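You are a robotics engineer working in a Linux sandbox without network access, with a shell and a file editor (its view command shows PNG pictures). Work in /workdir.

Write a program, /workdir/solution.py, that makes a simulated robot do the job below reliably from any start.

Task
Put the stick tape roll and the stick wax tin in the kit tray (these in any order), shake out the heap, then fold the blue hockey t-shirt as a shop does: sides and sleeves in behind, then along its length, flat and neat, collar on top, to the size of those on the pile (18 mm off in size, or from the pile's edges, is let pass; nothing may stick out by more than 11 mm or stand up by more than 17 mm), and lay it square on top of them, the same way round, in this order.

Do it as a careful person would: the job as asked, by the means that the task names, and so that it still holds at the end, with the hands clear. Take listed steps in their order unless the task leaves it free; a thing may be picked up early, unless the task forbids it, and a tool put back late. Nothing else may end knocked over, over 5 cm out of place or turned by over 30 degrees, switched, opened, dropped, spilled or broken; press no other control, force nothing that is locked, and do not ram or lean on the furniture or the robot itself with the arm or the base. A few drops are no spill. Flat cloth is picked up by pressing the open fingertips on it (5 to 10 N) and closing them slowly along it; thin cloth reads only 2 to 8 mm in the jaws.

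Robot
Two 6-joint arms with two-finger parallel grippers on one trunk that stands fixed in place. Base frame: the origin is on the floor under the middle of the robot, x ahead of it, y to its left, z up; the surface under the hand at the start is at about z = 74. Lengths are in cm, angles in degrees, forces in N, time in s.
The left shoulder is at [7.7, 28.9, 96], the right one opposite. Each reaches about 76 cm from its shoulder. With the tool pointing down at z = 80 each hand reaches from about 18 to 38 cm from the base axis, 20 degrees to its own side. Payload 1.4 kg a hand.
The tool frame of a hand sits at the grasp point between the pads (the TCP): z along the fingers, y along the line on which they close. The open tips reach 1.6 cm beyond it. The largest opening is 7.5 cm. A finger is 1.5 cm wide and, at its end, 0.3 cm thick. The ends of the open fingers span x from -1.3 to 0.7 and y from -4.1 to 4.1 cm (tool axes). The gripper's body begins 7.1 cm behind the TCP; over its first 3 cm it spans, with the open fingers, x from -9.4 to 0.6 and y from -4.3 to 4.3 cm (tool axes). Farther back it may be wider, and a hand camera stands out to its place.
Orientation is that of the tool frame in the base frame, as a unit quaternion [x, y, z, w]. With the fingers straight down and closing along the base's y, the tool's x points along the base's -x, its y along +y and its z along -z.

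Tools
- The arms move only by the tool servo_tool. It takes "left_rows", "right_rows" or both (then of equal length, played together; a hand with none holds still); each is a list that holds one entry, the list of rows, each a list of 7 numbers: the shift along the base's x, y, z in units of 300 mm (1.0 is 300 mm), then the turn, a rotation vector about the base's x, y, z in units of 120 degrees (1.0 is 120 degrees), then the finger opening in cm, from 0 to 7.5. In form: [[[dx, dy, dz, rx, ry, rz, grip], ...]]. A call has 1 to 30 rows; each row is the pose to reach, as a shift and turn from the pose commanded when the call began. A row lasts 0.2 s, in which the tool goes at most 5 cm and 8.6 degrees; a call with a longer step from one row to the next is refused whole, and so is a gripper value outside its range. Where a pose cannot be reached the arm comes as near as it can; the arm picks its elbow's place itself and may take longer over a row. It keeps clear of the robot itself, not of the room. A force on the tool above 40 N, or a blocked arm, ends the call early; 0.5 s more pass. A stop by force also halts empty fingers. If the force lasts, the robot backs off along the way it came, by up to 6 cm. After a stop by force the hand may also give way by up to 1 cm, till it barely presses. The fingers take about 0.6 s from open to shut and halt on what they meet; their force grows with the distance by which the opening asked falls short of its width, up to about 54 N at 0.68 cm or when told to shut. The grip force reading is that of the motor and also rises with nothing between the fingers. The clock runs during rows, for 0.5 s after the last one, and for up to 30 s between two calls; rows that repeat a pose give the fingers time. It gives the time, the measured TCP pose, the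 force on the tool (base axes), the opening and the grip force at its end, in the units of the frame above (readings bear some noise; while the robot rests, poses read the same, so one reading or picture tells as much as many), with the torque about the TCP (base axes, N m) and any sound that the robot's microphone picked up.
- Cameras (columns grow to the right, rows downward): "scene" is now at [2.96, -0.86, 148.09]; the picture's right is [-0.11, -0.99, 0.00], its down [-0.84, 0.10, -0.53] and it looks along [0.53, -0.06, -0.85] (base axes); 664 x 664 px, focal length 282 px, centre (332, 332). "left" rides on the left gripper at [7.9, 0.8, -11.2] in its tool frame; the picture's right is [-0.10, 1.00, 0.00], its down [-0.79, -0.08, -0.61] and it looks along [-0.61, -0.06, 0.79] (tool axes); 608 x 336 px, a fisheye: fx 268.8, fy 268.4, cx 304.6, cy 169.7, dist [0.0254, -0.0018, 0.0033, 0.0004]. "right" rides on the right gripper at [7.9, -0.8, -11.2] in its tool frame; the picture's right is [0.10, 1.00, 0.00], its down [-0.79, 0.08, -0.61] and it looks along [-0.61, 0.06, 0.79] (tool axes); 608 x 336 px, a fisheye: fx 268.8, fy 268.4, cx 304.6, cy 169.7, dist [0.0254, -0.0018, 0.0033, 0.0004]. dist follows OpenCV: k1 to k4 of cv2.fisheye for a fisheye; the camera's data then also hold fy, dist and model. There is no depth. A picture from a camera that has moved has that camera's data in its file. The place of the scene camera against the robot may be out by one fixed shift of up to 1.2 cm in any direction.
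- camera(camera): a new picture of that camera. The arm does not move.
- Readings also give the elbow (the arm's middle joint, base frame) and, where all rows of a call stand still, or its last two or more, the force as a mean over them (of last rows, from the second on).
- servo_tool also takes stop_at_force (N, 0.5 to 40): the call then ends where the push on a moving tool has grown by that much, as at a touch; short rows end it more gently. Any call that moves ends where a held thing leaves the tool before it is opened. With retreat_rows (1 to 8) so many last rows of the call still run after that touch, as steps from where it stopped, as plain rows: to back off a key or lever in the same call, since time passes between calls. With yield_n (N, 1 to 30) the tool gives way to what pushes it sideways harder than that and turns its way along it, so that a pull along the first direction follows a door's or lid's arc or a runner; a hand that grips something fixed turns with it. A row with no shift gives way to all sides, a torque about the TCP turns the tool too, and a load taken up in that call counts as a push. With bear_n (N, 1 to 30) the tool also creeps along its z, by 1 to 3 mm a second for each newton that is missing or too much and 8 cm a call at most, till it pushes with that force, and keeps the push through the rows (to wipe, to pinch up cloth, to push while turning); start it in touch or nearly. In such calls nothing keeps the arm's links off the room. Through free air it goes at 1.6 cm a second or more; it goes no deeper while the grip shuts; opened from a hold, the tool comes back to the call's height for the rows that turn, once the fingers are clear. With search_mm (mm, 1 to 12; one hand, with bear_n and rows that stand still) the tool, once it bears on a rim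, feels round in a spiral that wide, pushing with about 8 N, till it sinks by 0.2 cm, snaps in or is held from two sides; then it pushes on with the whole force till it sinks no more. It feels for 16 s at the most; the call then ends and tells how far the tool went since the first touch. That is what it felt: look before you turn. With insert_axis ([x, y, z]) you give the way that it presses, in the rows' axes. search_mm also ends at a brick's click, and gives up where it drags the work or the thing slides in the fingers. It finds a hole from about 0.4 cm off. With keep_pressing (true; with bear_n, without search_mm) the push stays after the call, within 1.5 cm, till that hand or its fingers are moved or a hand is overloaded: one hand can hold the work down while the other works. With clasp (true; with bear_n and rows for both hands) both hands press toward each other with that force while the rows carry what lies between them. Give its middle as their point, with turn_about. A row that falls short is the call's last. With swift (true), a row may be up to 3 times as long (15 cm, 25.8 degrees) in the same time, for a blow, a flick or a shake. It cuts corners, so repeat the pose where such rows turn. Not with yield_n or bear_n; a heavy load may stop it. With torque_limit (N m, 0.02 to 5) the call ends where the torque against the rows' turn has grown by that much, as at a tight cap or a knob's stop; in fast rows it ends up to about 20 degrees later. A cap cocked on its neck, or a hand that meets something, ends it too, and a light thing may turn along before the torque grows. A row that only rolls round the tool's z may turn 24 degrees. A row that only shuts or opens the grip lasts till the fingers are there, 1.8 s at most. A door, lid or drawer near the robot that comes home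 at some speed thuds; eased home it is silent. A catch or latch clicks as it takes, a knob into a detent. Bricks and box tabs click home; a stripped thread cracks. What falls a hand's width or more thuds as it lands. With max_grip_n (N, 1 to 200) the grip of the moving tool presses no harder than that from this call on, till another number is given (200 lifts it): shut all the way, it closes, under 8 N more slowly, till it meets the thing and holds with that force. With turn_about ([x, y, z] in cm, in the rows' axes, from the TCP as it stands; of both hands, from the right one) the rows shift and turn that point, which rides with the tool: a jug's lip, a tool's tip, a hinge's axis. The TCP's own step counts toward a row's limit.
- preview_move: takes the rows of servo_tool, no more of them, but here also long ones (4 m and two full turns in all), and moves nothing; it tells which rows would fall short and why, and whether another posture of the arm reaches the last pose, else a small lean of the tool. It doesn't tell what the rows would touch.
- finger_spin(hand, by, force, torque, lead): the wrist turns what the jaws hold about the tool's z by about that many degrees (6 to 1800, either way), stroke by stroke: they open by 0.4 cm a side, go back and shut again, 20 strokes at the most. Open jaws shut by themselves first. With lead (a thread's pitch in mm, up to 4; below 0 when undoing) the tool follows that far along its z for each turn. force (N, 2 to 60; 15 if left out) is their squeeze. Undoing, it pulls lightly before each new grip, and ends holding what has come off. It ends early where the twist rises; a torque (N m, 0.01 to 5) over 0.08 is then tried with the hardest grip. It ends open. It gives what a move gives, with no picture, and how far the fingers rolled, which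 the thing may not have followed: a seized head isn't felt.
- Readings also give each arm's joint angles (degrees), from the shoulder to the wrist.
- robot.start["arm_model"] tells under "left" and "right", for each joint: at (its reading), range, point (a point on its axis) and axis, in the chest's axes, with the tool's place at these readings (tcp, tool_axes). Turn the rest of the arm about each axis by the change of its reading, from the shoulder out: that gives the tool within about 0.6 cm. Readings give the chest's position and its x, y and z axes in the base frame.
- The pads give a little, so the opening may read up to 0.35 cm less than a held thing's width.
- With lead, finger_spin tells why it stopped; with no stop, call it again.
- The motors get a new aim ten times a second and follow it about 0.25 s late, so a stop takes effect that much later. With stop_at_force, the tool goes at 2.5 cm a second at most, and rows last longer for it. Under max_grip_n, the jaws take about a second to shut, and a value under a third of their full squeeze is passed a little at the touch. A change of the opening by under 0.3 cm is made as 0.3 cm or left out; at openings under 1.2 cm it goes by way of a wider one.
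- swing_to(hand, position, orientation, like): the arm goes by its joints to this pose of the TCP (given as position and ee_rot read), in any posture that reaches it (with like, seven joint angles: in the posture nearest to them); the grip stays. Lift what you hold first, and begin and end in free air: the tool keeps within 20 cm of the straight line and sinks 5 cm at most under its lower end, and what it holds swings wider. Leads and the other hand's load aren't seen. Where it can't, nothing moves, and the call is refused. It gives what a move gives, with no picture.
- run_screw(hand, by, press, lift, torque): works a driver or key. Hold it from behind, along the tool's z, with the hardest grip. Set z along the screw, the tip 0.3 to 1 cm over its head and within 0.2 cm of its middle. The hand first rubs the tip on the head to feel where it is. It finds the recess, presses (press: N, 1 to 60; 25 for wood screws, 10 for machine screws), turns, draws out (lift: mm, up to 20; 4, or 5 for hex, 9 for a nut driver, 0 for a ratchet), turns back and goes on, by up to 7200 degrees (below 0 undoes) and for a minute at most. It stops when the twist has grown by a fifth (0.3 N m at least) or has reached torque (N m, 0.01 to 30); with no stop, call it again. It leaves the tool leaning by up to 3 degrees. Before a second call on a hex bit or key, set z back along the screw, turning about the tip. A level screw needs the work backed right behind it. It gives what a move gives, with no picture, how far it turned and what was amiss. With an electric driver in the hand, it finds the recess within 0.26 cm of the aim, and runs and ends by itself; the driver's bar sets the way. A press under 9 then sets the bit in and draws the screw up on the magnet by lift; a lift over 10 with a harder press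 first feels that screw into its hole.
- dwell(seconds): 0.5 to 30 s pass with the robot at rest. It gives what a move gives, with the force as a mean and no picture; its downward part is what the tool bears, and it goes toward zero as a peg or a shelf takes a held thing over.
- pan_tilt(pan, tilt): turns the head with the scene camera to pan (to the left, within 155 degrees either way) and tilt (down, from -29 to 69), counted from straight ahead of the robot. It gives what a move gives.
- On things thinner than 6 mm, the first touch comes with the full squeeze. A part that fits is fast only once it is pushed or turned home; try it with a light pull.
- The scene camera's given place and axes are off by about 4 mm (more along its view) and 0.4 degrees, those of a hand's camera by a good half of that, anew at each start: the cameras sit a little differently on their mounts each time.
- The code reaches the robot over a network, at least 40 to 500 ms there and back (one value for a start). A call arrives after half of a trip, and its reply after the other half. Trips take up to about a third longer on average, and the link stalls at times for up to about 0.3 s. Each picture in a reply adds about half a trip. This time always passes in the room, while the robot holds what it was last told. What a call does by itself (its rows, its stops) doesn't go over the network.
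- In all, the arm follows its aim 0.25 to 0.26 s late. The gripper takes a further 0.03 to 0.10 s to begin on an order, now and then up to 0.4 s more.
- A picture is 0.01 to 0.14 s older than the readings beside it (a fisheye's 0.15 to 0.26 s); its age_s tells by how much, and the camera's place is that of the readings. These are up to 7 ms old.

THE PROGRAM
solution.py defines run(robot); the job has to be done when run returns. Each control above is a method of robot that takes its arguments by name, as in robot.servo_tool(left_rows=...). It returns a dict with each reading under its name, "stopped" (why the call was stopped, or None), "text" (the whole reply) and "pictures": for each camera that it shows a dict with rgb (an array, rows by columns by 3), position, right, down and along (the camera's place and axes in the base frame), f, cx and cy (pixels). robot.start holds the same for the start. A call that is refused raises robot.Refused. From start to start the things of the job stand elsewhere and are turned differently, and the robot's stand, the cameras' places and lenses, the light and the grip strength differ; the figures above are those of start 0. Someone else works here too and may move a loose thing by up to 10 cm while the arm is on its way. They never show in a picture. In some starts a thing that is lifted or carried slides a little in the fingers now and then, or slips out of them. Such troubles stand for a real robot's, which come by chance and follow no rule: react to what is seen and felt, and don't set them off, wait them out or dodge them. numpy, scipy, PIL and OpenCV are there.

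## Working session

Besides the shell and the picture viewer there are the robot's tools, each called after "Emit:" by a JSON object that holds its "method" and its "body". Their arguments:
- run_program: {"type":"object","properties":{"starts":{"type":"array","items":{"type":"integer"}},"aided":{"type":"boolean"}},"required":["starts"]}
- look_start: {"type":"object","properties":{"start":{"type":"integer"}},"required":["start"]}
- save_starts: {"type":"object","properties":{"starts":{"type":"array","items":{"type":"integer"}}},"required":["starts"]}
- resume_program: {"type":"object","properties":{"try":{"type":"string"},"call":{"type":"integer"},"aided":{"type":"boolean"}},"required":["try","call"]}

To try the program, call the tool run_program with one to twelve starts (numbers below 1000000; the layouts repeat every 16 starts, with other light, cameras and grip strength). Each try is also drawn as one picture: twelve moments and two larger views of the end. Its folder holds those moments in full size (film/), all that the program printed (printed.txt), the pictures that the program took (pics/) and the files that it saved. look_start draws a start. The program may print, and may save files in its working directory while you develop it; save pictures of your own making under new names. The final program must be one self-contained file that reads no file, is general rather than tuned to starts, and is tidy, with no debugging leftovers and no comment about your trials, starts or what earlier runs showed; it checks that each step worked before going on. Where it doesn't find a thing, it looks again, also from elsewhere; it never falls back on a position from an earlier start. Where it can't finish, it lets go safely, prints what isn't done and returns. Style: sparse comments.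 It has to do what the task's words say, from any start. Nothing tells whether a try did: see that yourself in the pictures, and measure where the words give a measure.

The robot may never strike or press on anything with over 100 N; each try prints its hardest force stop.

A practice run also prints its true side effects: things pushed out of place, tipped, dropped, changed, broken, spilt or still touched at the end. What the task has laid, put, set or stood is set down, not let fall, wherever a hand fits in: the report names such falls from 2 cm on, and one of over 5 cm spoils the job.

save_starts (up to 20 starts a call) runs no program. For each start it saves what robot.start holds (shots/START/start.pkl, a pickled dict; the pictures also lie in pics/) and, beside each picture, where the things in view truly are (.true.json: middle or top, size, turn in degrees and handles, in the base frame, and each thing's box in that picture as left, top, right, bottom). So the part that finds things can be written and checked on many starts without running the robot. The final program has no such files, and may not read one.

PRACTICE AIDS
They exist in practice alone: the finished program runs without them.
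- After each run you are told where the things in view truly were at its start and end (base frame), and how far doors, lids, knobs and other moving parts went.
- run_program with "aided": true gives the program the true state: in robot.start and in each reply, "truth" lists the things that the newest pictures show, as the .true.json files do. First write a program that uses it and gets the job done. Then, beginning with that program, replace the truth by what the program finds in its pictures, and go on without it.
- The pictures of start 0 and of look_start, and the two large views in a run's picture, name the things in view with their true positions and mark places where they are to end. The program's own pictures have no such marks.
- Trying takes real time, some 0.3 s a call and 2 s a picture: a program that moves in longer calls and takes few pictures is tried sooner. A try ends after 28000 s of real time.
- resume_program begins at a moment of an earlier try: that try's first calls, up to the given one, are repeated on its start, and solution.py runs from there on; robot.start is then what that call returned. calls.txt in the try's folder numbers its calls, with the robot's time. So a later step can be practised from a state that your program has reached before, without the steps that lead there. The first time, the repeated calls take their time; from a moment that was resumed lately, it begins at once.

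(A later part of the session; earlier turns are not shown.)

```bash
cd /workdir; cat dev/things.py; cat dev/mock.py; cat dev/lg.sh dev/show.py dev/v2.py dev/all.py; cat /tmp/f4.py
```

```text
# ---------------------------------------------------------------- tape roll and wax tin

GRASP_Z = TABLE + 2.3
HEAD = (-18, 55)


def on_table(A, spare=0.0):
    return (GRID[..., 0] > A.edge - spare) & (GRID[..., 1] < A.end + spare - 1)


def overhang(A):
    return np.abs(GRID[..., 0] - A.edge + 3) < 3


def look_for(A, find):
    """find(view) in the usual view, then with the arms farther off, then with the head turned."""
    A.park(angle=85 if A.packet else 50)
    found = find(A.scene())
    if found is None:
        A.park(angle=85)
        for pan, tilt in (HEAD, (15, 50), (-45, 50), (0, 69), (-15, 35)):
            A.robot.pan_tilt(pan=pan, tilt=tilt)
            found = find(A.scene())
            if found is not None:
                break
        A.robot.pan_tilt(pan=HEAD[0], tilt=HEAD[1])
    return found


def choose_slot(tray, hand, taken):
    """A place in the tray, in its own axes, that leaves room for the other thing."""
    slots = np.array([(a, b) for a in np.arange(-4, 4.1, 0.5) for b in np.arange(-1.6, 1.7, 0.8)])
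    far = stretch_to(hand, tray(*slots.T))
    cost = 0.4 * np.maximum(far - 61, 0) ** 2 + np.abs(slots[:, 1]) + 1.5 * np.maximum(np.abs(slots[:, 0]) - 3.5, 0)
    others = slots if taken is None else tray.local(taken)[None]
    total = cost[:, None] + (cost if taken is None else 0) + 2.0 * np.maximum(7.2 - norm(slots[:, None] - others), 0) ** 2
    i, j = np.unravel_index(total.argmin(), total.shape)
    return slots[j if taken is None and far[j] > far[i] else i]


def holding_point(p, R, z):
    return xyz(p - 0.6 * R[:2, 2] + 0.3 * R[:2, 0], z)


def plan_carry(hand, p, target, obstacles):
    """Cost and tool axes for taking a round thing at p and for setting it down, still level, at target."""
    room, options = outside_by(obstacles), []
    for pitch in range(0, 46, 5):
        puts = [(tip, tool(radial(hand, target), pitch + tip)) for tip in (0, 5, 10, 15) if pitch + tip <= 50]
        puts = [(tip, R) for tip, R in puts if min(margin(hand, holding_point(target, R, GRASP_Z + h), R) for h in (0.5, 5)) >= 3]
        for off in range(-75, 76, 15) if puts else ():
            take = tool(radial(hand, p) + off, pitch)
            at = holding_point(p, take, GRASP_Z)
            if min(margin(hand, at + h * UP, take) for h in (0, 6)) >= 3:
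                *fingers, camera = sample(room, to_cell([p + 4.2 * take[:2, 1], p - 4.2 * take[:2, 1], (at + take @ CAMERA)[:2]]), 9)
                cost = (0.1 * pitch + 0.6 * puts[0][0] + 0.03 * abs(off) + 4 * sum(max(2.0 - f, 0) for f in fingers)
                        + 0.15 * max(pitch - 25, 0) * max(4.0 - max(camera, 0), 0))
                options.append((cost, take, puts[0][1]))
    return min(options, key=lambda o: o[0], default=None)


def come_down(A, hand, name, p, find, grasp, R, opening):
    """Steers the open fingers by the hand's camera, in which find(view) tells p anew, to the place grasp(p)."""
    A.travel({hand: (grasp(p + A.offset[hand]) + 5.5 * UP, R, opening)}, clear=TABLE + 14)
    for look in range(4):
        A.last = A.robot.dwell(seconds=0.5)
        seen = find(A.close_up(hand))
        if seen is None or norm(seen - p) > 3.5:
            raise Trouble(f'the {name} is not where it was')
        miss = grasp(seen) + 3.0 * UP - A.pos(hand)
        log('  seen', seen - p, 'miss', miss)  # DEV
        if look and abs(miss @ R[:, 1]) < 0.4 and norm(miss) < 1.0:
            break
        A.move(hand, A.cmd[hand][0] + miss, n=3)
    A.offset[hand] = seen - p
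    A.move(hand, A.cmd[hand][0] + miss - 3.0 * UP, n=4, stop_at_force=14)
    if A.pos(hand)[2] > grasp(seen)[2] + 1.2:
        raise Trouble(f'a finger came down on the {name}')


def take_round(A, hand, name, p, take):
    near = on_table(A, 0.5) & (norm(GRID - p) < 18)
    come_down(A, hand, name, p, lambda view: find_round(view, name, near), lambda p: holding_point(p, take, GRASP_Z), take, 7.5)
    A.move(hand, grip=0, max_grip_n=36)
    state(A, hand, 'gripped')  # DEV
    if abs(A.width(hand) - ROUND[name][1]) > 0.8:
        raise Trouble(f'the {name} is not in the fingers')


def put_round(A, hand, name, slot, take, put):
    size, level = ROUND[name][1], A.pos(hand)[2]
    for _ in range(3):
        over = holding_point(A.tray(*slot) + A.offset[hand], put, level + 5.5)
        A.travel({hand: (over, leaned(hand, over, put), 0)}, clear=level + 5.5)
        seen = find_tray(A.scene(), on_table(A), A.tray)
        log('  tray', A.tray.o, A.tray.yaw, seen and (seen.o, seen.yaw))  # DEV
        if seen is not None and norm(seen(*slot) - A.tray(*slot)) < 1.5:
            break
        A.tray = look_for(A, lambda view: find_tray(view, on_table(A))) or A.tray
        slot = slot if norm(A.tray(*slot) - over[:2]) < norm(A.tray(*-slot) - over[:2]) else -slot
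        put = rot(UP, radial(hand, A.tray(*slot)) - yaw_of(put)) @ put
    rest = level + 0.5 + 2.5 * abs(take[2, 2] - put[2, 2])
    for share in (1, 0.4):
        if abs(A.width(hand) - size) > 1.0:
            raise Trouble(f'the {name} slipped out')
        low = holding_point(A.tray(*slot * share) + A.offset[hand], put, rest) + A.cmd[hand][0] - A.pos(hand)
        put = leaned(hand, low + 4.5 * UP, put, 1.0)
        A.move(hand, low + 4.5 * UP, put, n=2)
        A.move(hand, low, n=5, stop_at_force=10)
        state(A, hand, 'put')  # DEV
        if A.pos(hand)[2] < rest + 1.2:
            break
        A.move(hand, xyz(A.cmd[hand][0], rest + 4.5), n=2)
    else:
        raise Trouble(f'the {name} does not go down in the tray')
    A.move(hand, grip=min(size + 1.0, 7.5), max_grip_n=200)
    over = A.cmd[hand][0] + 8 * UP - 2 * xyz(put[:, 2], 0)
    A.move(hand, over, leaned(hand, over, put), n=4)


def clutter(A, view):
    return (view.plan('blue') | view.plan('teal', ROUND_TOP) | view.plan('dark', ROUND_TOP - 1)) & on_table(A)


def tray_grips(T):
    """Places on the tray's walls, each with the heading of its wall."""
    for turn in (0, 90, 180, 270):
        W, (length, width) = Frame(T.o, T.yaw + turn), TRAY[::-1] if turn % 180 else TRAY
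        yield from (Frame(W(3.5 - length / 2, s * (width / 2 - 0.3)), W.yaw) for s in (1, -1))


def slide_tray(A, goals):
    """Takes the tray by a wall and slides it to the handiest of the goals."""
    T, hand, options = A.tray, 'left', []
    room = outside_by(clutter(A, A.scene()) & (distance_to_box(T, TRAY, GRID) > 0.5))

    def grasp(p, R):
        return xyz(p, TABLE + 1.7) - TIP * R[:, 2]

    for G in (Frame(goal.o, T.yaw + wrap(goal.yaw + k - T.yaw)) for goal in goals for k in (0, 180)):
        swept = [box_corners(Frame(T.o + (G.o - T.o) * t, T.yaw + (G.yaw - T.yaw) * t), TRAY, [0]) for t in np.linspace(0.1, 1, 10)]
        bump = beyond(2.0, sample(room, to_cell(np.concatenate(swept)), 9).min())
        for ends in zip(tray_grips(T), tray_grips(G)):
            off = [abs(wrap(W.yaw - radial(hand, W.o))) for W in ends]
            for pitch in range(0, 50, 3) if max(off) < 80 else ():
                poses = [(grasp(W.o + A.offset[hand], tool(W.yaw, pitch)), tool(W.yaw, pitch)) for W in ends]
                if all(margin(hand, p + d, R) >= 2.5 for p, R in poses for d in ((1, 0, 0), 5.5 * UP)):
                    options.append((pitch + 0.2 * sum(off) + 0.1 * abs(G.yaw - T.yaw) + 15 * bump, pitch, G, *ends))
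                    break
    if not options:
        raise Trouble('the tray is out of reach')
    _, pitch, G, start, end = min(options, key=lambda o: o[0])
    log('TRAY', T.o, T.yaw, 'to', G.o, G.yaw, 'grip', start.o, start.yaw, end.o, end.yaw, 'pitch', pitch, 'cost', _)  # DEV

    def find(view):
        seen = find_tray(view, on_table(A, 2), T)
        return seen and Frame(seen.o, T.yaw + wrap(seen.yaw - T.yaw, 180))(*T.local(start.o))

    R = tool(start.yaw, pitch)
    come_down(A, hand, 'tray', start.o, find, lambda p: grasp(p, R), R, 4.0)
    A.tray_home = A.tray_home or T
    A.move(hand, grip=0, n=2)
    state(A, hand, 'wall')  # DEV
    if 0.03 < A.width(hand) < 1.5:
        at, rows = A.cmd[hand][0], []
        for t in through([[0], [1]], 2 / max(norm(G.o - T.o), 4))[:, 0]:
            W, axes = Frame(T.o + (G.o - T.o) * t, T.yaw + (G.yaw - T.yaw) * t), rot(UP, (G.yaw - T.yaw) * t) @ R
            rows.append((at + grasp(W(*T.local(start.o)), axes) - grasp(start.o, R), axes, 0))
        A.play({hand: rows})
        state(A, hand, 'slid')  # DEV
    A.move(hand, grip=3.0)
    over = A.cmd[hand][0] + 7 * UP
    A.move(hand, over, leaned(hand, over, A.cmd[hand][1]), n=3)


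def bring_tray(A, goals):
    """Tells whether the tray is seen at one of the goals in the end."""
    for attempt in range(5):
        A.tray = look_for(A, lambda view: find_tray(view, on_table(A)))
        log('tray at', A.tray and (A.tray.o, A.tray.yaw), [t for t in getattr(A, 'truth', None) or [] if 'tray' in t['name']])  # DEV
        if A.tray and any(norm(A.tray.o - G.o) < 2.8 and abs(wrap(A.tray.yaw - G.yaw, 180)) < 15 for G in goals):
            return True
        try:
            if A.tray and attempt < 4:
                slide_tray(A, goals)
        except Trouble as trouble:
            print('Trying again:', trouble)
            log('TROUBLE', trouble)  # DEV
    return False


def in_the_way(tray):
    return tray is not None and box_corners(tray, TRAY, [0])[:, 1].min() < 24


def clear_tray(A):
    """Slides the tray to the left, to be put back at the end. Tells whether it did."""
    places = [Frame((x, min(29 + half, A.end - 2 - half)), yaw) for x in (62, 66) for yaw, half in ((0, TRAY[1] / 2), (90, TRAY[0] / 2))]
    return in_the_way(A.tray) and bring_tray(A, [G for G in places if not in_the_way(Frame(G.o - [0, 2], G.yaw))])


def stow(A, name, p, taken):
    view = A.scene()
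    obstacles = (clutter(A, view) | view.plan('yellow', TABLE + 2)) & (norm(GRID - p) > ROUND[name][1] / 2 + 1.2)
    options = []
    for hand in SIDE:
        slot = choose_slot(A.tray, hand, taken)
        plan = plan_carry(hand, p, A.tray(*slot), obstacles)
        options += [(*plan, hand, slot)] if plan else []
    if (not options or stretch_to('left', A.tray.o) > 59.5) and clear_tray(A):
        return
    if not options:
        raise Trouble(f'no arm reaches both the {name} and the tray')
    _, take, put, hand, slot = min(options, key=lambda o: o[0])
    log(name, hand, p, slot, 'take', take[:, 2], 'put', put[:, 2])  # DEV
    try:
        take_round(A, hand, name, p, take)
        put_round(A, hand, name, slot, take, put)
    except Trouble:
        if A.grip[hand] == 0:
            if A.width(hand) > 2:
                A.travel({hand: (holding_point(p + A.offset[hand], take, GRASP_Z + 1.5), take, 0)}, clear=GRASP_Z + 5.5)
                A.move(hand, xyz(A.cmd[hand][0], GRASP_Z), n=3, stop_at_force=10)
            A.move(hand, grip=7.5, max_grip_n=200)
        raise


def stow_both(A):
    """Returns the names of the things that are not seen in the tray."""
    for attempt in range(10):
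        A.tray = look_for(A, lambda view: find_tray(view, on_table(A)))
        places = {name: look_for(A, lambda view: find_round(view, name, on_table(A, -0.5))) for name in ROUND}
        places = {name: p for name, p in places.items() if p is not None and A.tray}
        inside = {name: p for name, p in places.items() if distance_to_box(A.tray, np.subtract(TRAY, ROUND[name][1]), p) < 0.5}
        left = [name for name in places if name not in inside]
        log('things', A.tray and A.tray.o, places)  # DEV
        if len(inside) == len(ROUND) or attempt == 9 or (attempt > 1 and not left):
            return [name for name in ROUND if name not in inside]
        try:
            if left:
                name = left[attempt % len(left)]
                stow(A, name, places[name], next(iter(inside.values()), None))
        except Trouble as trouble:
            print('Trying again:', trouble)
            log('TROUBLE', trouble)  # DEV
"""Rough stand-in: one-layer PBD cloth without self contact, drawn into synthetic pictures."""
exec(open('/workdir/dev/all.py').read().replace("__name__='lib'","_main=__name__; __name__='lib'"))
import pickle, runpy, shutil
from matplotlib_free import inside_poly
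class Refused(Exception): pass
H=2.0
def mesh():
    rim=through([*SHIRT,SHIRT[0]],0.1); idx={}; P=[]; tris=[]; quads=[]
    def pt(i,j):
        if (i,j) not in idx:
            p=np.array([i*H,j*H*1.014])
            if not inside_poly(p,SHIRT): p=rim[norm(rim-p).argmin()]
            idx[i,j]=len(P); P.append(p)
        return idx[i,j]
    for i in range(26):
        for j in range(-15,15):
            if inside_poly(np.array([(i+.5)*H,(j+.5)*H*1.014]),SHIRT):
                q=[pt(i,j),pt(i+1,j),pt(i+1,j+1),pt(i,j+1)]; quads.append(q); tris+=[q[:3],[q[0],q[2],q[3]]]
    E={}
    for q in quads:
        for k in range(4): E[tuple(sorted((q[k],q[(k+1)%4])))]=(1,0.6)
        E[tuple(sorted((q[0],q[2])))]=(0.6,0.1); E[tuple(sorted((q[1],q[3])))]=(0.6,0.1)
    for (i,j),k in idx.items():
        for o in ((i+2,j),(i,j+2)):
            if o in idx and ((i+o[0])//2,(j+o[1])//2) in idx: E[k,idx[o]]=(0.5,0.002)
    P=np.array(P); cols=[]
    for (a,b),k in E.items():
        for used,l in cols:
            if a not in used and b not in used: break
        else: used,l=set(),[]; cols.append((used,l))
        used|={a,b}; l.append((a,b,norm(P[a]-P[b]),*k))
    return P,np.array(tris),[(c[:,0].astype(int),c[:,1].astype(int),c[:,2],c[:,3]/2,c[:,4]/2) for c in (np.array(l) for _,l in cols)]
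UV,TRI,COLS=mesh()
tc=UV[TRI].mean(1); PRINT=((abs(tc[:,0]-37.5)<1.6)&(abs(tc[:,1])<6))|((abs(tc[:,0]-32)<4)&(abs(tc[:,1])<1.5))
MARK=[norm(UV-p).argmin() for p in ((0,-18.25),(0,18.25),(38.6,27.4),(38.6,-27.4),(48.4,0))]
class Mock:
    Refused=Refused
    def __init__(s,i):
        s.rng=np.random.default_rng(i); s.start=pickle.load(open(f'/workdir/shots/{i%16}/start.pkl','rb')); s.t=0; s.n=0
        s.st={h:[np.array(s.start[h+'_position']),Rot.from_quat(s.start[h+'_ee_rot']).as_matrix(),7.5] for h in SIDE}
        s.cam=parked(i); V=View(s.cam,arms=PARK); s.E=find_table(V)[0]-1; s.pile=find_pile(V); s.tray=find_tray(V,(GRID[...,0]>s.E)&(GRID[...,1]<44)); s.wall=None
        m=V.cloth(0.4); F,r=fit_shirt(m); s.hold={}; s.force={h:0 for h in SIDE}
        s.shift=np.r_[s.rng.normal(0,0.6,2),0]
        s.X=F(*UV.T,0.2); s.V=0*s.X; s.order=np.zeros(len(UV)); s.awake=0
        if r>1:
            c=GRID[m].mean(0); X=np.c_[UV-[25,0],0*UV[:,0]]@Rot.random(random_state=i).as_matrix().T
            s.X=X*0.0+xyz(c,TABLE+30)+X; k=s.rng.integers(len(UV)); s.hold['x']=([k],np.zeros((1,3)))
            for z in [*[135]*8,*np.linspace(135,76,25)]: s.awake=2; s.step({'x':xyz(c+s.rng.normal(0,1.2,2),z)})
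            del s.hold['x']; s.awake=4
            for _ in range(4): s.step({})
    def step(s,tips):
        if s.hold: s.awake=3
        if s.awake<=0: return
        s.awake-=1; N=50; dt=0.2/N; X,V=s.X,s.V
        goals=[(np.array(ix),X[ix].copy(),tips[h]+off) for h,(ix,off) in s.hold.items()]
        w=np.ones(len(X))
        for ix,_,_ in goals: w[ix]=0
        W=[(w[a]/np.maximum(w[a]+w[b],1)*2,w[b]/np.maximum(w[a]+w[b],1)*2) for a,b,*_ in COLS]
        for k in range(N):
            V[:,2]-=500*dt; X0=X; X=X+V*dt
            for ix,a,b in goals: X[ix]=a+(b-a)*(k+1)/N
            for (a,b,L,ks,kc),(wa,wb) in zip(COLS,W):
                d=X[b]-X[a]; n=np.sqrt((d*d).sum(1))+1e-9; e=1-L/n; e*=np.where(e>0,ks,kc)
                X[a]+=d*(e*wa)[:,None]; X[b]-=d*(e*wb)[:,None]
            l=np.abs(s.pile.local(X)); g=TABLE+0.2+PILE_TOP*np.clip(np.minimum(PILE[0]/2+1-l[:,0],PILE[1]/2+1-l[:,1])/1.0,0,1)
            pen=np.where((X[:,0]>s.E)&(X0[:,2]>TABLE-0.5),g-X[:,2],0).clip(0)*w
            X[:,2]+=pen; d=X[:,:2]-X0[:,:2]; X[:,:2]-=d*np.minimum(1,0.45*np.minimum(pen,0.05)/(norm(d)+1e-9))[:,None]
            side=(X[:,0]>s.E)&(X0[:,2]<=TABLE-0.5)&(X[:,2]<TABLE)&(X[:,2]>TABLE-4); X[side,0]=s.E
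            X[:,2]=X[:,2].clip(0); V=(X-X0)/dt*0.97; V[:,2]=np.where(pen>0.05,0,V[:,2])
        s.X,s.V=X,V; up=X[:,2]>g+1.2; s.order[up]=s.t+X[up,2]*0.01
    def rep(s,stopped=None):
        X=s.X.round(1); r={'stopped':stopped,'clock':s.t,'pictures':{},'text':'','truth':[dict(name='blue',own_corners=X[MARK[:4]].tolist(),neck=X[MARK[4]].tolist(),top_z=X[:,2].max())]}
        for h,(p,R,g) in s.st.items():
            r[h+'_position']=p.round(2).tolist(); r[h+'_ee_rot']=Rot.from_matrix(R).as_quat().tolist(); r[h+'_width']=g if g>0 else 0.35*(h in s.hold or (h=='left' and s.wall is not None)); r[h+'_ft_force']=[0,0,s.force[h]]; r[h+'_grasp_force']=50 if g==0 else 0
        return r
    def servo_tool(s,**k):
        hs=[h for h in SIDE if h+'_rows' in k]; n=len(k[hs[0]+'_rows'][0]); assert 1<=n<=30; m=3 if k.get('swift') else 1
        base={h:list(s.st[h]) for h in hs}
        for h in hs:
            s.force[h]=k.get('bear_n',0)
            if k.get('bear_n',0)>1:
                p,R,_=base[h]; tip=p+TIP*R[:,2]; z=TABLE+0.3+PILE_TOP*(distance_to_box(s.pile,PILE,tip)<=0); s.st[h][0]=base[h][0]=p+(-UP*(tip[2]-z) if 'insert_axis' in k else R[:,2]*(tip[2]-z)/-R[2,2])
        for j in range(n):
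            for h in hs:
                r=k[h+'_rows'][0][j]; p0,R0,_=base[h]; pp,RR,g=s.st[h]
                p=p0+np.array(r[:3])*30; R=Rot.from_rotvec(np.radians(np.array(r[3:6])*120)).as_matrix()@R0
                assert norm(p-pp)<=5*m and np.degrees(norm(turn_between(RR,R)))<=8.6*m
                q=ik(h,p,R)[0]; dq=np.abs(q-ik(h,pp,RR)[0]).max()
                if margin(h,p,R)<-1 or dq>35*m: print(f'  t={s.t:.0f} {h} row {j}/{n} margin {margin(h,p,R):.1f} p',p,'q',q.round(),'dq',round(dq))
                cam=p+R@CAMERA
                if cam[0]>s.E and cam[2]<TABLE+2.5+3.3*(distance_to_box(s.tray,TRAY,cam)<2)+4*(distance_to_box(s.pile,PILE,cam)<2): print(f'  t={s.t:.0f} {h} camera low',cam)
                s.st[h]=[p,R,r[6]]; tip=pp+TIP*RR[:,2]
                if h=='left' and r[6]>0: s.wall=None
                if h=='left' and s.wall is not None: W=Frame(p+TIP*R[:,2],yaw_of(R)); s.tray=Frame(W(*s.wall[0]),W.yaw+s.wall[1])
                if h=='left' and r[6]==0 and g>0 and abs(distance_to_box(s.tray,TRAY,tip))<1.8 and tip[2]<TABLE+3: W=Frame(tip,yaw_of(RR)); s.wall=(W.local(s.tray.o),s.tray.yaw-W.yaw)
                elif r[6]==0 and g>0:
                    d=(s.X-tip)@RR; ix=np.where((abs(d[:,0])<1.3)&(abs(d[:,1])<2.0)&(abs(s.X[:,2]-tip[2])<3))[0]
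                    if len(ix): s.hold[h]=(ix,(s.X[ix]-tip)*[0.9,0.9,0])
                elif r[6]>0 and 'bear_n' in k and norm((p-pp)[:2])>0.2 and h not in s.hold:
                    ix=np.arange(len(s.X)) if len(hs)==1 else np.where(norm((s.X-tip)[:,:2])<6)[0]; s.hold[h]=(ix,s.X[ix]-tip)
                if r[6]>0 and h in s.hold and 'bear_n' in k: s.hold[h]=(s.hold[h][0],s.hold[h][1]@rot(UP,wrap(yaw_of(R)-yaw_of(RR))).T)
                elif r[6]>0 and 'bear_n' not in k: s.hold.pop(h,None)
            gap=gap_between(*[s.st[h] for h in SIDE])
            if gap<1: print(f'  t={s.t:.0f} arms gap {gap:.1f}',*[s.st[h][0] for h in SIDE])
            s.t+=0.2; s.step({h:p+TIP*R[:,2] for h,(p,R,g) in s.st.items()})
            if 'stop_at_force' in k and len(s.hold)==2:
                a,b=(s.hold[h][0] for h in SIDE)
                if norm(s.X[a].mean(0)-s.X[b].mean(0))>1.04*norm(UV[a][:,None]-UV[b]).min()+1: return s.rep('force')
        for _ in range(3): s.t+=0.2; s.step({h:p+TIP*R[:,2] for h,(p,R,g) in s.st.items()})
        return s.rep()
    def dwell(s,seconds): s.t+=seconds; return s.rep()
    def pan_tilt(s,**k): return s.rep()
    def camera(s,camera):
        if camera=='scene': pic=dict(s.cam); true=dict(pic,position=pic['position']+s.shift)
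        else:
            p,R,g=s.st[camera]; pic=dict(s.start['pictures'][camera]); p0,R0=hand_pose(pic,camera)
            pic.update({k:R@R0.T@pic[k] for k in ('right','down','along')},position=p+R@R0.T@(pic['position']-p0)); true=pic
        V=View.__new__(View); V.pic=true; img=np.full(pic['rgb'].shape,(70,55,45),np.uint8)
        def poly(P,c,step=None):
            P=through([*P,P[0]],step) if step else P
            cv2.fillPoly(img,[np.round(V.pixel(P)*8).astype(np.int32)],c,cv2.LINE_8,3)
        poly(np.array([(s.E,70,74),(110,70,74),(110,-120,74),(s.E,-120,74.)]),(200,200,196),2)
        for F,size,hs,c in ((s.tray,TRAY,(0,3.5),(220,190,30)),(s.pile,PILE,(0,2),(110,110,115)),(s.pile,PILE,(2.5,3.8),(160,35,35))): img[V.covered(box_corners(F,size,hs))]=c
        for a,size in ((4,(3,12)),(-2,(9,3))): img[V.covered(box_corners(Frame(s.pile(a,0),s.pile.yaw),size,(4.1,4.1)))]=230
        T=s.X[TRI]; nrm=np.cross(T[:,1]-T[:,0],T[:,2]-T[:,0]); front=(nrm*(true['position']-T[:,0])).sum(1)<0; o=s.order[TRI].mean(1)
        rank=o.argsort().argsort()/len(o); px=np.round(V.pixel(T)*8).astype(np.int32)
        for i in np.argsort(o+1e3*np.maximum(T[:,:,2].mean(1)-80,0)):
            if T[i,0,2]>TABLE-0.5 or T[i,0,0]<s.E: cv2.fillConvexPoly(img,px[i],(225,225,225) if front[i] and PRINT[i] else tuple(int(c*(0.85+0.25*front[i]+0.1*rank[i])) for c in (60,100,170)),cv2.LINE_8,3)
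        img[V.behind_arms({h:s.st[h][:2] for h in SIDE}) if camera=='scene' else grown(V.behind_fingers(*s.st[camera])&(V.covered(np.array([p+R@v for v in ((-15,-9,2),(-15,9,2),(2,-9,2),(2,9,2),(-9,-9,-9),(-9,9,-9))]))),-3)]=60
        pic['rgb']=img; s.n+=1; f=f'pics/{s.n:03d}_{camera}'
        Image.fromarray(img).save(f+'.png'); json.dump({k:(v.tolist() if isinstance(v,np.ndarray) else v) for k,v in pic.items() if k!='rgb'},open(f+'.json','w'))
        r=s.rep(); r['pictures']={camera:pic}; return r
if _main=='__main__':
    for i in map(int,sys.argv[1:]):
        d=f'/workdir/runs/mock_start{i}'; shutil.rmtree(d,True); os.makedirs(d+'/pics'); os.chdir(d)
        g=runpy.run_path('/workdir/solution.py'); G=g['run'].__globals__; m=Mock(i)
        def things(A): A.tray=find_tray(A.scene(),G['on_table'](A)); return []
        G['OPT']['hint']=getattr(m,'G',None); G['stow_both']=things; t=time.time(); g['run'](m); print('start',i,'time',round(m.t),'real',round(time.time()-t))
#!/bin/bash
# dev/lg.sh RUN pattern starts...
r=$1; pat=$2; shift; shift
for s in "$@"; do echo "== $s $(grep real= /workdir/runs/${r}_start$s/log.txt | tail -1 | grep -oE 't=[0-9.]+ real=[0-9]+')"; grep -E "$pat" /workdir/runs/${r}_start$s/log.txt | sed -E 's/pos \[.*\] cmd.*F/F/; s/ +/ /g; s/([0-9]\.[0-9]{2})[0-9]+/\1/g; s/out of reach, approached as far as the arm can//' | cut -c1-${W:-140}; done
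import sys
exec(open('/workdir/dev/all.py').read())
from util import *
import os
cols=int(sys.argv[1]); ims=[];labs=[]
box=eval(os.environ.get('BOX','(15,85,-65,15)')); res=float(os.environ.get('RES',0.25)); skip=int(os.environ.get('SKIP',1)); only=os.environ.get('ONLY','')
w=int((box[3]-box[2])/res)
for d in sys.argv[2:]:
    fs=[f for f in sorted(glob.glob(d+'/pics/*.png')) if '/000_' not in f and only in f.split('/')[-1]][skip:] if os.path.isdir(d) else [d]
    if 'PICK' in os.environ: fs=[fs[i] for i in eval(os.environ['PICK']) if -len(fs)<=i<len(fs)]
    for f in fs:
        p=load(f)
        if 'scene' in f and 'RAW' in os.environ:
            x0,y0,x1,y1=eval(os.environ['RAW']); im=cv2.resize(p['rgb'][y0:y1,x0:x1],(w,w*(y1-y0)//(x1-x0)),interpolation=cv2.INTER_CUBIC)
        else:
            im=plan_view(p,z=float(os.environ.get('Z',74.3)),box=box,res=res) if 'scene' in f else cv2.resize(p['rgb'],(w,w*336//608),interpolation=cv2.INTER_AREA)
        ims.append(im); labs.append(f.split('start')[-1].split('/')[0]+' '+f.split('/')[-1][:-4])
    while os.path.isdir(d) and len(ims)%cols and 'FLOW' not in os.environ: ims.append(np.zeros((2,2,3),np.uint8)); labs.append('')
sheet(ims,cols,'/workdir/v/a.png',labs)
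"""python3 dev/v2.py cols files..."""
import sys; sys.path.insert(0,'/workdir/dev')
from util import *
import os
fs=[g for f in sys.argv[2:] for g in sorted(glob.glob(f if f.endswith('png') else 'runs/'+f.split(':')[0]+'/pics/'+f.split(':')[1]+'*.png'))]
k=float(os.environ.get('K',0.8))
sheet([cv2.resize(load(f)['rgb'][:270,50:560],None,fx=k,fy=k,interpolation=cv2.INTER_AREA if k<1 else cv2.INTER_CUBIC) for f in fs],int(sys.argv[1]),'/workdir/v/b.png',[f.split('start')[1].split('/')[0]+' '+f.split('/')[-1][:-4] for f in fs])
import os,sys
sys.path.insert(0,'/workdir/dev')
from util import *
__name__='lib'
for _f in os.environ.get('MODS','lib vis dbg').split():
    exec(compile(open(f'/workdir/dev/{_f}.py').read(),_f+'.py','exec'))
def hand_pose(pic,side):
    """tool pose from the camera's"""
    s=1 if side=='left' else -1
    C=np.array([[-0.10*s,1,0],[-0.79,-0.08*s,-0.61],[-0.61,-0.06*s,0.79]]).T
    U,_,V=np.linalg.svd(C); C=U@V
    R=np.stack([pic['right'],pic['down'],pic['along']],1)@C.T
    return pic['position']-R@np.array([7.9,0.8*s,-11.2]),R
def truth0(i):
    return {t['name']:t for t in json.load(open(f'/workdir/shots/{i%16}/pics/000_scene.true.json'))['things']}
def plan_view(pic, z=TABLE, box=(10, 100, -105, 55), res=0.2):
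    xs = np.arange(box[1], box[0], -res); ys = np.arange(box[3], box[2], -res)
    P = np.stack(np.broadcast_arrays(xs[:, None], ys[None, :], np.float64(z)), -1)
    V=View.__new__(View); V.pic=pic
    uv = V.pixel(P).astype(np.float32)
    return cv2.remap(pic['rgb'], uv[..., 0], uv[..., 1], cv2.INTER_CUBIC)
np.set_printoptions(precision=1,suppress=True,linewidth=180)
PARK={h:(xyz(base_of(h)+28*dirv(80*s),96),tool(80*s)) for h,s in SIDE.items()}
def parked(i): return load(sorted(glob.glob(f'/workdir/runs/00[45]_start{i%16}/pics/*scene.png'))[-1])
import sys
exec(open('/workdir/dev/all.py').read())
from util import *
import re
run=sys.argv[1]; ims=[];labs=[]
for s in sys.argv[2:]:
    d=f'/workdir/runs/{run}_start{s}'
    txt=open(d+'/log.txt').read()
    m=re.findall(r'PACKET \[ *([-\d.]+) +([-\d.]+) *\] ([-\d.]+).*pile \[ *([-\d.]+) +([-\d.]+) *\] ([-\d.]+)',txt)
    if not m: continue
    x,y,yaw,px,py,pyaw=map(float,m[-1])
    looks=sorted(glob.glob(d+'/tags/*look_scene.png'))
    pk=sorted(glob.glob(d+'/tags/*packet_scene.png'))[-1]
    en=sorted(glob.glob(d+'/tags/*end_scene.png'))
    P=Frame(Frame((x,y),yaw)(12,0),yaw); Q=Frame((px,py),pyaw)
    def cut(f,Fr,z,half=19,res=0.14):
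        p=load(f); v=View(p)
        a=np.arange(half,-half,-res); A_,B_=np.meshgrid(a,a,indexing='ij')
        pts=Fr(A_.ravel(),B_.ravel())
        uv=v.pixel(np.c_[pts,np.full(len(pts),z)])
        uv=np.array(uv[0] if isinstance(uv,tuple) else uv,np.float32).reshape(len(a),len(a),2)
        im=cv2.remap(p['rgb'],uv[...,0],uv[...,1],cv2.INTER_CUBIC)
        c=len(a)/2
        for k,col in ((0,(0,255,0)),(1.8,(255,255,0))):
            cv2.rectangle(im,(int(c-(10.2+k)/res),int(c-(11.7+k)/res)),(int(c+(10.2+k)/res),int(c+(11.7+k)/res)),col,1)
        return im
    ims+= [cut(pk,P,76.0), cut(pk,Q,77.5)]+[cut(f,Q,79.5) for f in en[-1:]]
    labs+=[f'{s} packet',f'{s} pile']+[f'{s} end' for f in en[-1:]]
sheet(ims,6,'/workdir/v/a.png',labs)
```

```bash
cd /workdir; ls runs/027_start9/tags runs/027_start59/tags runs/027_start55/tags; W=170 dev/lg.sh 027 'HELD|WAY|PTS laid|PTS look|FIT' 9 59 27
```

```text
runs/027_start55/tags:
0050_look_scene.json
0050_look_scene.png
0068_look_scene.json
0068_look_scene.png
0102_taut_scene.json
0102_taut_scene.png
0107_across_scene.json
0107_across_scene.png
0113_look_scene.json
0113_look_scene.png
0160_look_scene.json
0160_look_scene.png

runs/027_start59/tags:
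0053_look_scene.json
0053_look_scene.png
0073_look_scene.json
0073_look_scene.png
0104_taut_scene.json
0104_taut_scene.png
0110_across_scene.json
0110_across_scene.png
0116_look_scene.json
0116_look_scene.png
0144_hung_scene.json
0144_hung_scene.png
0152_high_scene.json
0152_high_scene.png
0153_laid_scene.json
0153_laid_scene.png
0160_hung_scene.json
0160_hung_scene.png
0168_high_scene.json
0168_high_scene.png
0169_laid_scene.json
0169_laid_scene.png
0176_hung_scene.json
0176_hung_scene.png
0183_high_scene.json
0183_high_scene.png
0185_laid_scene.json
0185_laid_scene.png
0192_look_scene.json
0192_look_scene.png

runs/027_start9/tags:
0051_look_scene.json
0051_look_scene.png
0069_look_scene.json
0069_look_scene.png
0146_taut_scene.json
0146_taut_scene.png
0151_across_scene.json
0151_across_scene.png
0157_look_scene.json
0157_look_scene.png
0187_hung_scene.json
0187_hung_scene.png
0194_high_scene.json
0194_high_scene.png
0197_laid_scene.json
0197_laid_scene.png
0203_hung_scene.json
0203_hung_scene.png
0211_high_scene.json
0211_high_scene.png
0212_laid_scene.json
0212_laid_scene.png
0219_hung_scene.json
0219_hung_scene.png
== 9 t=212.8 real=1792
 PTS look t=51 hR(24.6,-33.9,74.2) hL(27.1,2.5,74.3) sL(66.3,9.0,74.3) sR(62.6,-45.7,74.3) nk(74.1,-19.0,74.2) top 74.7
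FIT 0 [ 26. -15.1] -3.5 0.21
 PTS look t=70 hR(24.6,-33.9,74.2) hL(27.1,2.5,74.3) sL(66.3,9.0,74.3) sR(62.6,-45.7,74.3) nk(74.1,-19.0,74.2) top 74.7
FIT 0 [ 25.9 -15.1] -3.75 0.2
 PTS look t=157 hR(28.8,-27.8,74.3) hL(40.6,-4.7,74.2) sL(22.4,26.0,73.3) sR(60.1,-10.1,74.9) nk(47.5,15.8,74.2) top 76.7
HELD left [44.5 13.5] 0.0
HELD right [ 45.3 -14.5] 0.0
WAY (14, 0, 6, 0) span 26.53
 PTS laid t=197 hR(26.0,-21.7,74.2) hL(26.4,12.4,75.2) sL(64.8,15.2,74.1) sR(59.7,-17.5,74.1) nk(70.3,-1.7,75.5) top 78.9
WAY (2.5, 0, 1, 40) span 26.53
 PTS laid t=213 hR(25.5,-21.4,74.4) hL(24.5,13.0,75.1) sL(57.1,18.0,75.3) sR(54.3,-14.1,74.1) nk(70.7,-2.0,77.3) top 78.7
WAY (2.5, 0, 1, 0) span 26.53
== 59 t=185.8 real=1408
 PTS look t=53 hR(24.6,-39.3,74.2) hL(25.7,-2.8,74.3) sL(64.6,5.2,74.3) sR(62.9,-49.7,74.3) nk(73.5,-22.5,74.2) top 74.7
FIT 0 [ 24.8 -20. ] -1.0 0.37
 PTS look t=73 hR(24.6,-39.3,74.2) hL(25.7,-2.8,74.3) sL(64.6,5.2,74.3) sR(62.9,-49.7,74.3) nk(73.5,-22.5,74.2) top 74.7
FIT 0 [ 24.7 -19.9] -1.25 0.37
 PTS look t=116 hR(40.1,0.2,74.2) hL(28.4,26.1,74.2) sL(58.2,5.4,74.9) sR(21.1,-25.9,70.5) nk(43.8,-19.6,74.2) top 77.0
HELD right [ 44. -15.7] -0.0
HELD left [45. 14.2] 0.0
WAY (2.5, 0, 1, 40) span 28.4
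 PTS laid t=154 hR(25.8,-20.1,75.0) hL(23.1,13.0,74.6) sL(57.5,18.2,74.1) sR(62.5,-23.7,74.1) nk(69.9,-3.1,74.2) top 78.1
WAY (2.5, 0, 1, 0) span 28.4
 PTS laid t=170 hR(25.1,-19.7,75.3) hL(23.3,13.8,74.9) sL(58.9,19.6,74.1) sR(59.5,-22.7,74.1) nk(69.4,-2.3,74.2) top 78.4
WAY (14, 0, 6, 0) span 28.4
 PTS laid t=186 hR(26.2,-20.5,75.4) hL(23.4,13.2,75.0) sL(63.1,12.2,74.1) sR(63.1,-18.0,75.1) nk(69.9,-2.0,74.2) top 78.2
 PTS look t=193 hR(26.2,-20.4,75.4) hL(23.5,13.3,75.0) sL(63.1,12.2,74.1) sR(63.0,-18.1,75.1) nk(70.0,-1.9,74.2) top 78.0
FIT 0 [20.8 -3.5] 3.25 2.5
== 27 t=214.4 real=2001
 PTS look t=54 hR(24.6,-39.3,74.2) hL(25.7,-2.8,74.3) sL(64.6,5.2,74.3) sR(62.9,-49.7,74.3) nk(73.5,-22.5,74.2) top 74.7
FIT 0 [ 25.1 -20.6] -1.75 0.2
 PTS look t=73 hR(24.6,-39.3,74.2) hL(25.7,-2.8,74.3) sL(64.6,5.2,74.3) sR(62.9,-49.7,74.3) nk(73.5,-22.5,74.2) top 74.7
FIT 0 [ 25.1 -20.6] -1.5 0.2
 PTS look t=136 hR(26.6,-30.4,74.2) hL(39.5,-3.5,75.1) sL(21.8,27.0,71.0) sR(58.2,-9.8,74.8) nk(45.8,16.3,74.2) top 75.5
HELD left [43.9 13.3] 0.0
HELD right [ 42.9 -14.1] -0.0
WAY (2.5, 0, 1, 0) span 25.93
 PTS laid t=182 hR(24.1,-20.8,74.3) hL(22.8,12.4,75.0) sL(54.7,13.6,75.0) sR(57.0,-21.8,75.4) nk(65.7,-0.3,74.2) top 78.4
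WAY (14, 5, 5, 0) span 25.93
 PTS laid t=198 hR(26.2,-21.4,74.4) hL(24.2,11.0,74.9) sL(64.3,13.3,74.3) sR(58.9,-17.7,76.8) nk(68.3,-0.3,74.2) top 78.5
WAY (7, 0, 0, 0) span 25.93
 PTS laid t=214 hR(26.0,-20.5,74.3) hL(24.5,11.7,74.8) sL(60.9,18.9,74.2) sR(57.9,-19.6,76.0) nk(69.2,-0.5,74.2) top 78.5
```

```bash
cd /workdir; W=220 dev/lg.sh 027 '.' 55 | tail -60
```

```text
slid t=63.2 real=106 left tip [56.7 29.2 75.7] cmd [56.4 28.9 75.6] F [-2.4, 0.1, 1.3] w 0.25 gf 56.8 
tray at (array([62.5, 35.9]), np.float64(1.0)) [{'name': 'tray', 'top': [61.9, 35.6, 74.4], 'size': [12.4, 17.4], 'yaw': -90.0}, {'name': 'kit tray', 'centre': [61.9, 35.6, 75.7], 'size': [13.0, 18.0, 3.5], 'yaw': -90.0,
 PTS look t=68 hR(24.7,-30.6,74.2) hL(26.5,5.8,74.2) sL(65.5,13.1,74.3) sR(62.8,-41.7,74.3) nk(73.9,-14.8,74.2) top 74.7
FIT 0 [ 25.7 -12.4] -3.0 0.21
MARK diagonal_from_flat 63
 outline right at [ 62. -39.9] was [0. 0.] now [0.2 0.1] misfit 0.08 pitch 24.0 yaw -27.68
 outline right at [ 62. -39.9] was [0.1 0.1] now [0. 0.4] misfit 0.07 pitch 24.0 yaw -27.68
touch t=74.7 real=136 right tip [ 62.7 -39.7 74.5] cmd [ 62.6 -39.7 74.5] F [-6.0, 1.2, 5.5] w 3.02 gf 0.0 
 miss [-0.6 0.3] along, across [-0.6 -0. ]
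shut t=76.8 real=155 right tip [ 63. -39.8 74.5] cmd [ 63. -39.8 74.5] F [-0.7, -0.1, 8.3] w 0.29 gf 50.6 
closed t=76.8 real=155 right tip [ 63. -39.8 74.5] cmd [ 63. -39.8 74.5] F [-0.7, -0.1, 8.3] w 0.29 gf 50.6 
 outline left at [28.4 3.5] was [-0.1 -0.2] now [ 0.5 -1.5] misfit 0.06 pitch 0.0 yaw 22.0
 outline left at [28.4 3.5] was [ 0.5 -1.5] now [ 0.2 -1.1] misfit 0.08 pitch 0.0 yaw 22.0
touch t=83.6 real=257 left tip [29.2 1.7 74.2] cmd [29.2 1.8 74.2] F [1.0, 1.9, 11.0] w 2.84 gf 0.1 
 miss [-0.6 0.7] along, across [-0.3 0.9]
 outline left at [28.4 3.5] was [ 0.2 -1.1] now [ 0.2 -1.4] misfit 0.08 pitch 0.0 yaw 22.0
touch t=87.8 real=324 left tip [28.6 2.2 74.1] cmd [28.6 2.2 74.1] F [0.5, 3.5, 11.4] w 2.83 gf 0.0 
 miss [ 0. -0.] along, across [ 0. -0.]
shut t=90.5 real=369 left tip [28.8 1.9 74.2] cmd [28.8 1.9 74.2] F [0.2, 0.6, 9.1] w 0.25 gf 57.4 
closed t=90.5 real=369 left tip [28.8 1.9 74.2] cmd [28.8 1.9 74.2] F [0.2, 0.6, 9.1] w 0.25 gf 57.4 
TAUT 58.66 False 0.25 0.29
 PTS taut t=102 hR(46.4,1.5,95.2) hL(51.2,26.1,117.5) sL(46.6,12.1,87.4) sR(51.9,-29.0,118.9) nk(50.4,-15.3,95.8) top 120.7
 PTS across t=108 hR(42.9,1.3,74.2) hL(30.0,26.8,77.0) sL(62.2,8.1,74.3) sR(31.3,-29.9,76.9) nk(50.2,-18.3,74.2) top 79.4
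ACROSS misfit 0.73 print 0.0 held [ 0. 16.3 39.6 -24.9] [([30.0, 28.0], -3.0), ([62.0, 8.0], 14.5), ([30.0, -31.0], -3.0), ([49.0, 2.0], -6.6)] hands [29.9 26.6] [ 29.6 -29.9]
CHOICE left [61.8 8. ] back
 PTS look t=114 hR(39.6,-0.6,74.2) hL(28.2,26.7,74.2) sL(58.9,4.4,74.4) sR(21.9,-29.5,68.3) nk(44.4,-20.8,74.2) top 76.5
YOKE [13.5 16.3] -49.25 0.25 False
MARK spread 89
 outline right at [ 31.6 -26.1] was [0. 0.2] now [2.4 1.2] misfit 0.2 pitch 0.0 yaw -49.25
 outline right at [ 31.6 -26.1] was [2.4 1.2] now [1. 0.8] misfit 0.12 pitch 0.0 yaw -49.25
touch t=119.2 real=741 right tip [ 34.5 -25. 74.2] cmd [ 34.5 -25. 74.2] F [-0.1, -1.9, 6.7] w 2.97 gf 0.2 
 miss [-1.7 -0.4] along, across [-0.8 -1.6]
 outline right at [ 31.6 -26.1] was [1.1 0.7] now [1.8 0.7] misfit 0.17 pitch 0.0 yaw -49.25
touch t=122.1 real=785 right tip [ 32.6 -25.5 74.2] cmd [ 32.5 -25.5 74.2] F [-0.8, 0.3, 6.4] w 2.97 gf 0.1 
 miss [0.8 0.2] along, across [0.4 0.7]
shut t=124.1 real=811 right tip [ 32.6 -25.4 74.2] cmd [ 32.6 -25.5 74.2] F [-1.2, 0.6, 7.9] w 0.29 gf 53.3 
closed t=124.1 real=811 right tip [ 32.6 -25.4 74.2] cmd [ 32.6 -25.5 74.2] F [-1.2, 0.6, 7.9] w 0.29 gf 53.3 
HELD right [ 43.9 -13.8] 0.0
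 outline left at [52.8 -7.8] was [ 0.1 -0.8] now [ 1.1 -1.2] misfit 0.1 pitch 33.0 yaw -49.25
 outline left at [52.8 -7.8] was [ 0.8 -0.8] now [0.2 1.1] misfit 0.2 pitch 33.0 yaw -49.25
touch t=131.6 real=911 left tip [53.8 -8.6 75. ] cmd [53.7 -8.6 75. ] F [-3.9, 3.5, 7.5] w 3.04 gf 0.0 
 miss [-0.5 1.6] along, across [-1.5 0.7]
 outline left at [52.8 -7.8] was [0.4 0.9] now [1.5 2.6] misfit 0.33 pitch 33.0 yaw -49.25
touch t=134.5 real=946 left tip [53.2 -7.5 75. ] cmd [53.1 -7.4 74.9] F [0.7, -1.7, 9.9] w 3.02 gf 0.0 
 miss [1.3 2.2] along, across [-0.8 2.4]
shut t=136.7 real=970 left tip [53.3 -7.4 74.9] cmd [53.2 -7.3 74.8] F [-2.5, 1.2, 8.8] w 0.11 gf 39.8 
MISS0 t=136.7 real=970 left tip [53.3 -7.4 74.9] cmd [53.2 -7.3 74.8] F [-2.5, 1.2, 8.8] w 0.11 gf 39.8 
 outline left at [51.9 -7.5] was [1.6 2.5] now [2.6 3.4] misfit 0.48 pitch 29.0 yaw -49.25
 outline left at [51.9 -7.5] was [2.6 3.4] now [3.5 4.8] misfit 0.52 pitch 28.88 yaw -50.54
touch t=141.7 real=1032 left tip [54.4 -3.9 75. ] cmd [54.4 -3.8 75. ] F [-4.2, 2.8, 5.6] w 3.38 gf 0.0 
 miss [1.1 1.1] along, across [-0.2 1.5]
 outline left at [51.9 -7.5] was [3.6 4.7] now [3. 5.4] misfit 0.5 pitch 28.88 yaw -50.54
shut t=148.7 real=1127 left tip [58.1 -4.9 74.9] cmd [58.1 -4.8 74.8] F [0.6, -0.1, 10.8] w 0.0 gf 43.7 
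MISS5 t=148.7 real=1127 left tip [58.1 -4.9 74.9] cmd [58.1 -4.8 74.8] F [0.6, -0.1, 10.8] w 0.0 gf 43.7 
 outline left at [51. -7.1] was [3.6 4.7] now [1.8 4.9] misfit 1.16 pitch 29.0 yaw -49.25
TROUBLE the t-shirt is not where it was
 PTS look t=160 hR(39.6,-1.0,74.2) hL(31.2,25.8,74.2) sL(58.6,2.0,74.1) sR(21.9,-29.2,68.4) nk(43.7,-22.1,74.2) top 76.6
FIT 0 [ 27.3 -25.2] 66.0 3.91
MARK shake_out 126
DONE False
```

```bash
cd /workdir; ls runs/027_start55/pics | tail -30; RES=0.14 BOX="(15,80,-36,32)" python3 dev/show.py 3 runs/027_start9/tags/0212_laid_scene.png runs/027_start59/tags/0153_laid_scene.png runs/027_start59/tags/0169_laid_scene.png runs/027_start27/tags/*laid_scene.png
```

```text
089_left.json
089_left.png
097_scene.json
097_scene.png
100_scene.json
100_scene.png
105_scene.json
105_scene.png
107_right.json
107_right.png
110_right.json
110_right.png
114_right.json
114_right.png
118_left.json
118_left.png
121_left.json
121_left.png
124_left.json
124_left.png
129_left.json
129_left.png
132_left.json
132_left.png
137_left.json
137_left.png
141_left.json
141_left.png
147_scene.json
147_scene.png
```

View /workdir/v/a.png

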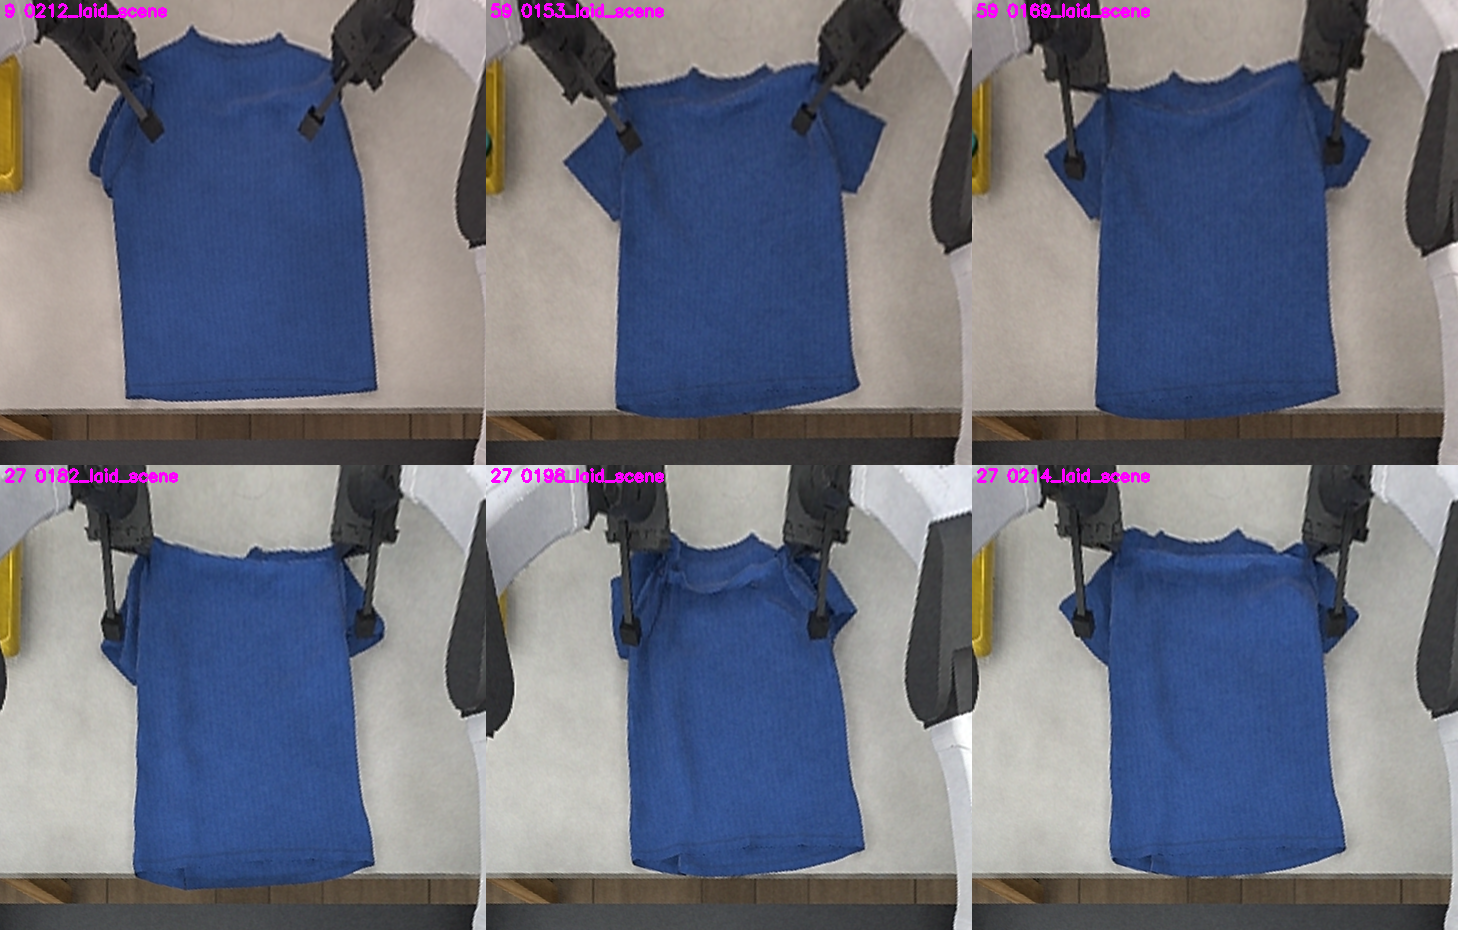

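```bash
cd /workdir; python3 dev/v2.py 3 runs/027_start55/pics/{107,110,114}_right.png runs/027_start55/pics/{118,121,124,129,132,137}_left.png; RES=0.14 BOX="(15,80,-36,32)" python3 dev/show.py 3 runs/027_start55/tags/0113_look_scene.png runs/027_start55/tags/0160_look_scene.png
```

```text
(no output)
```

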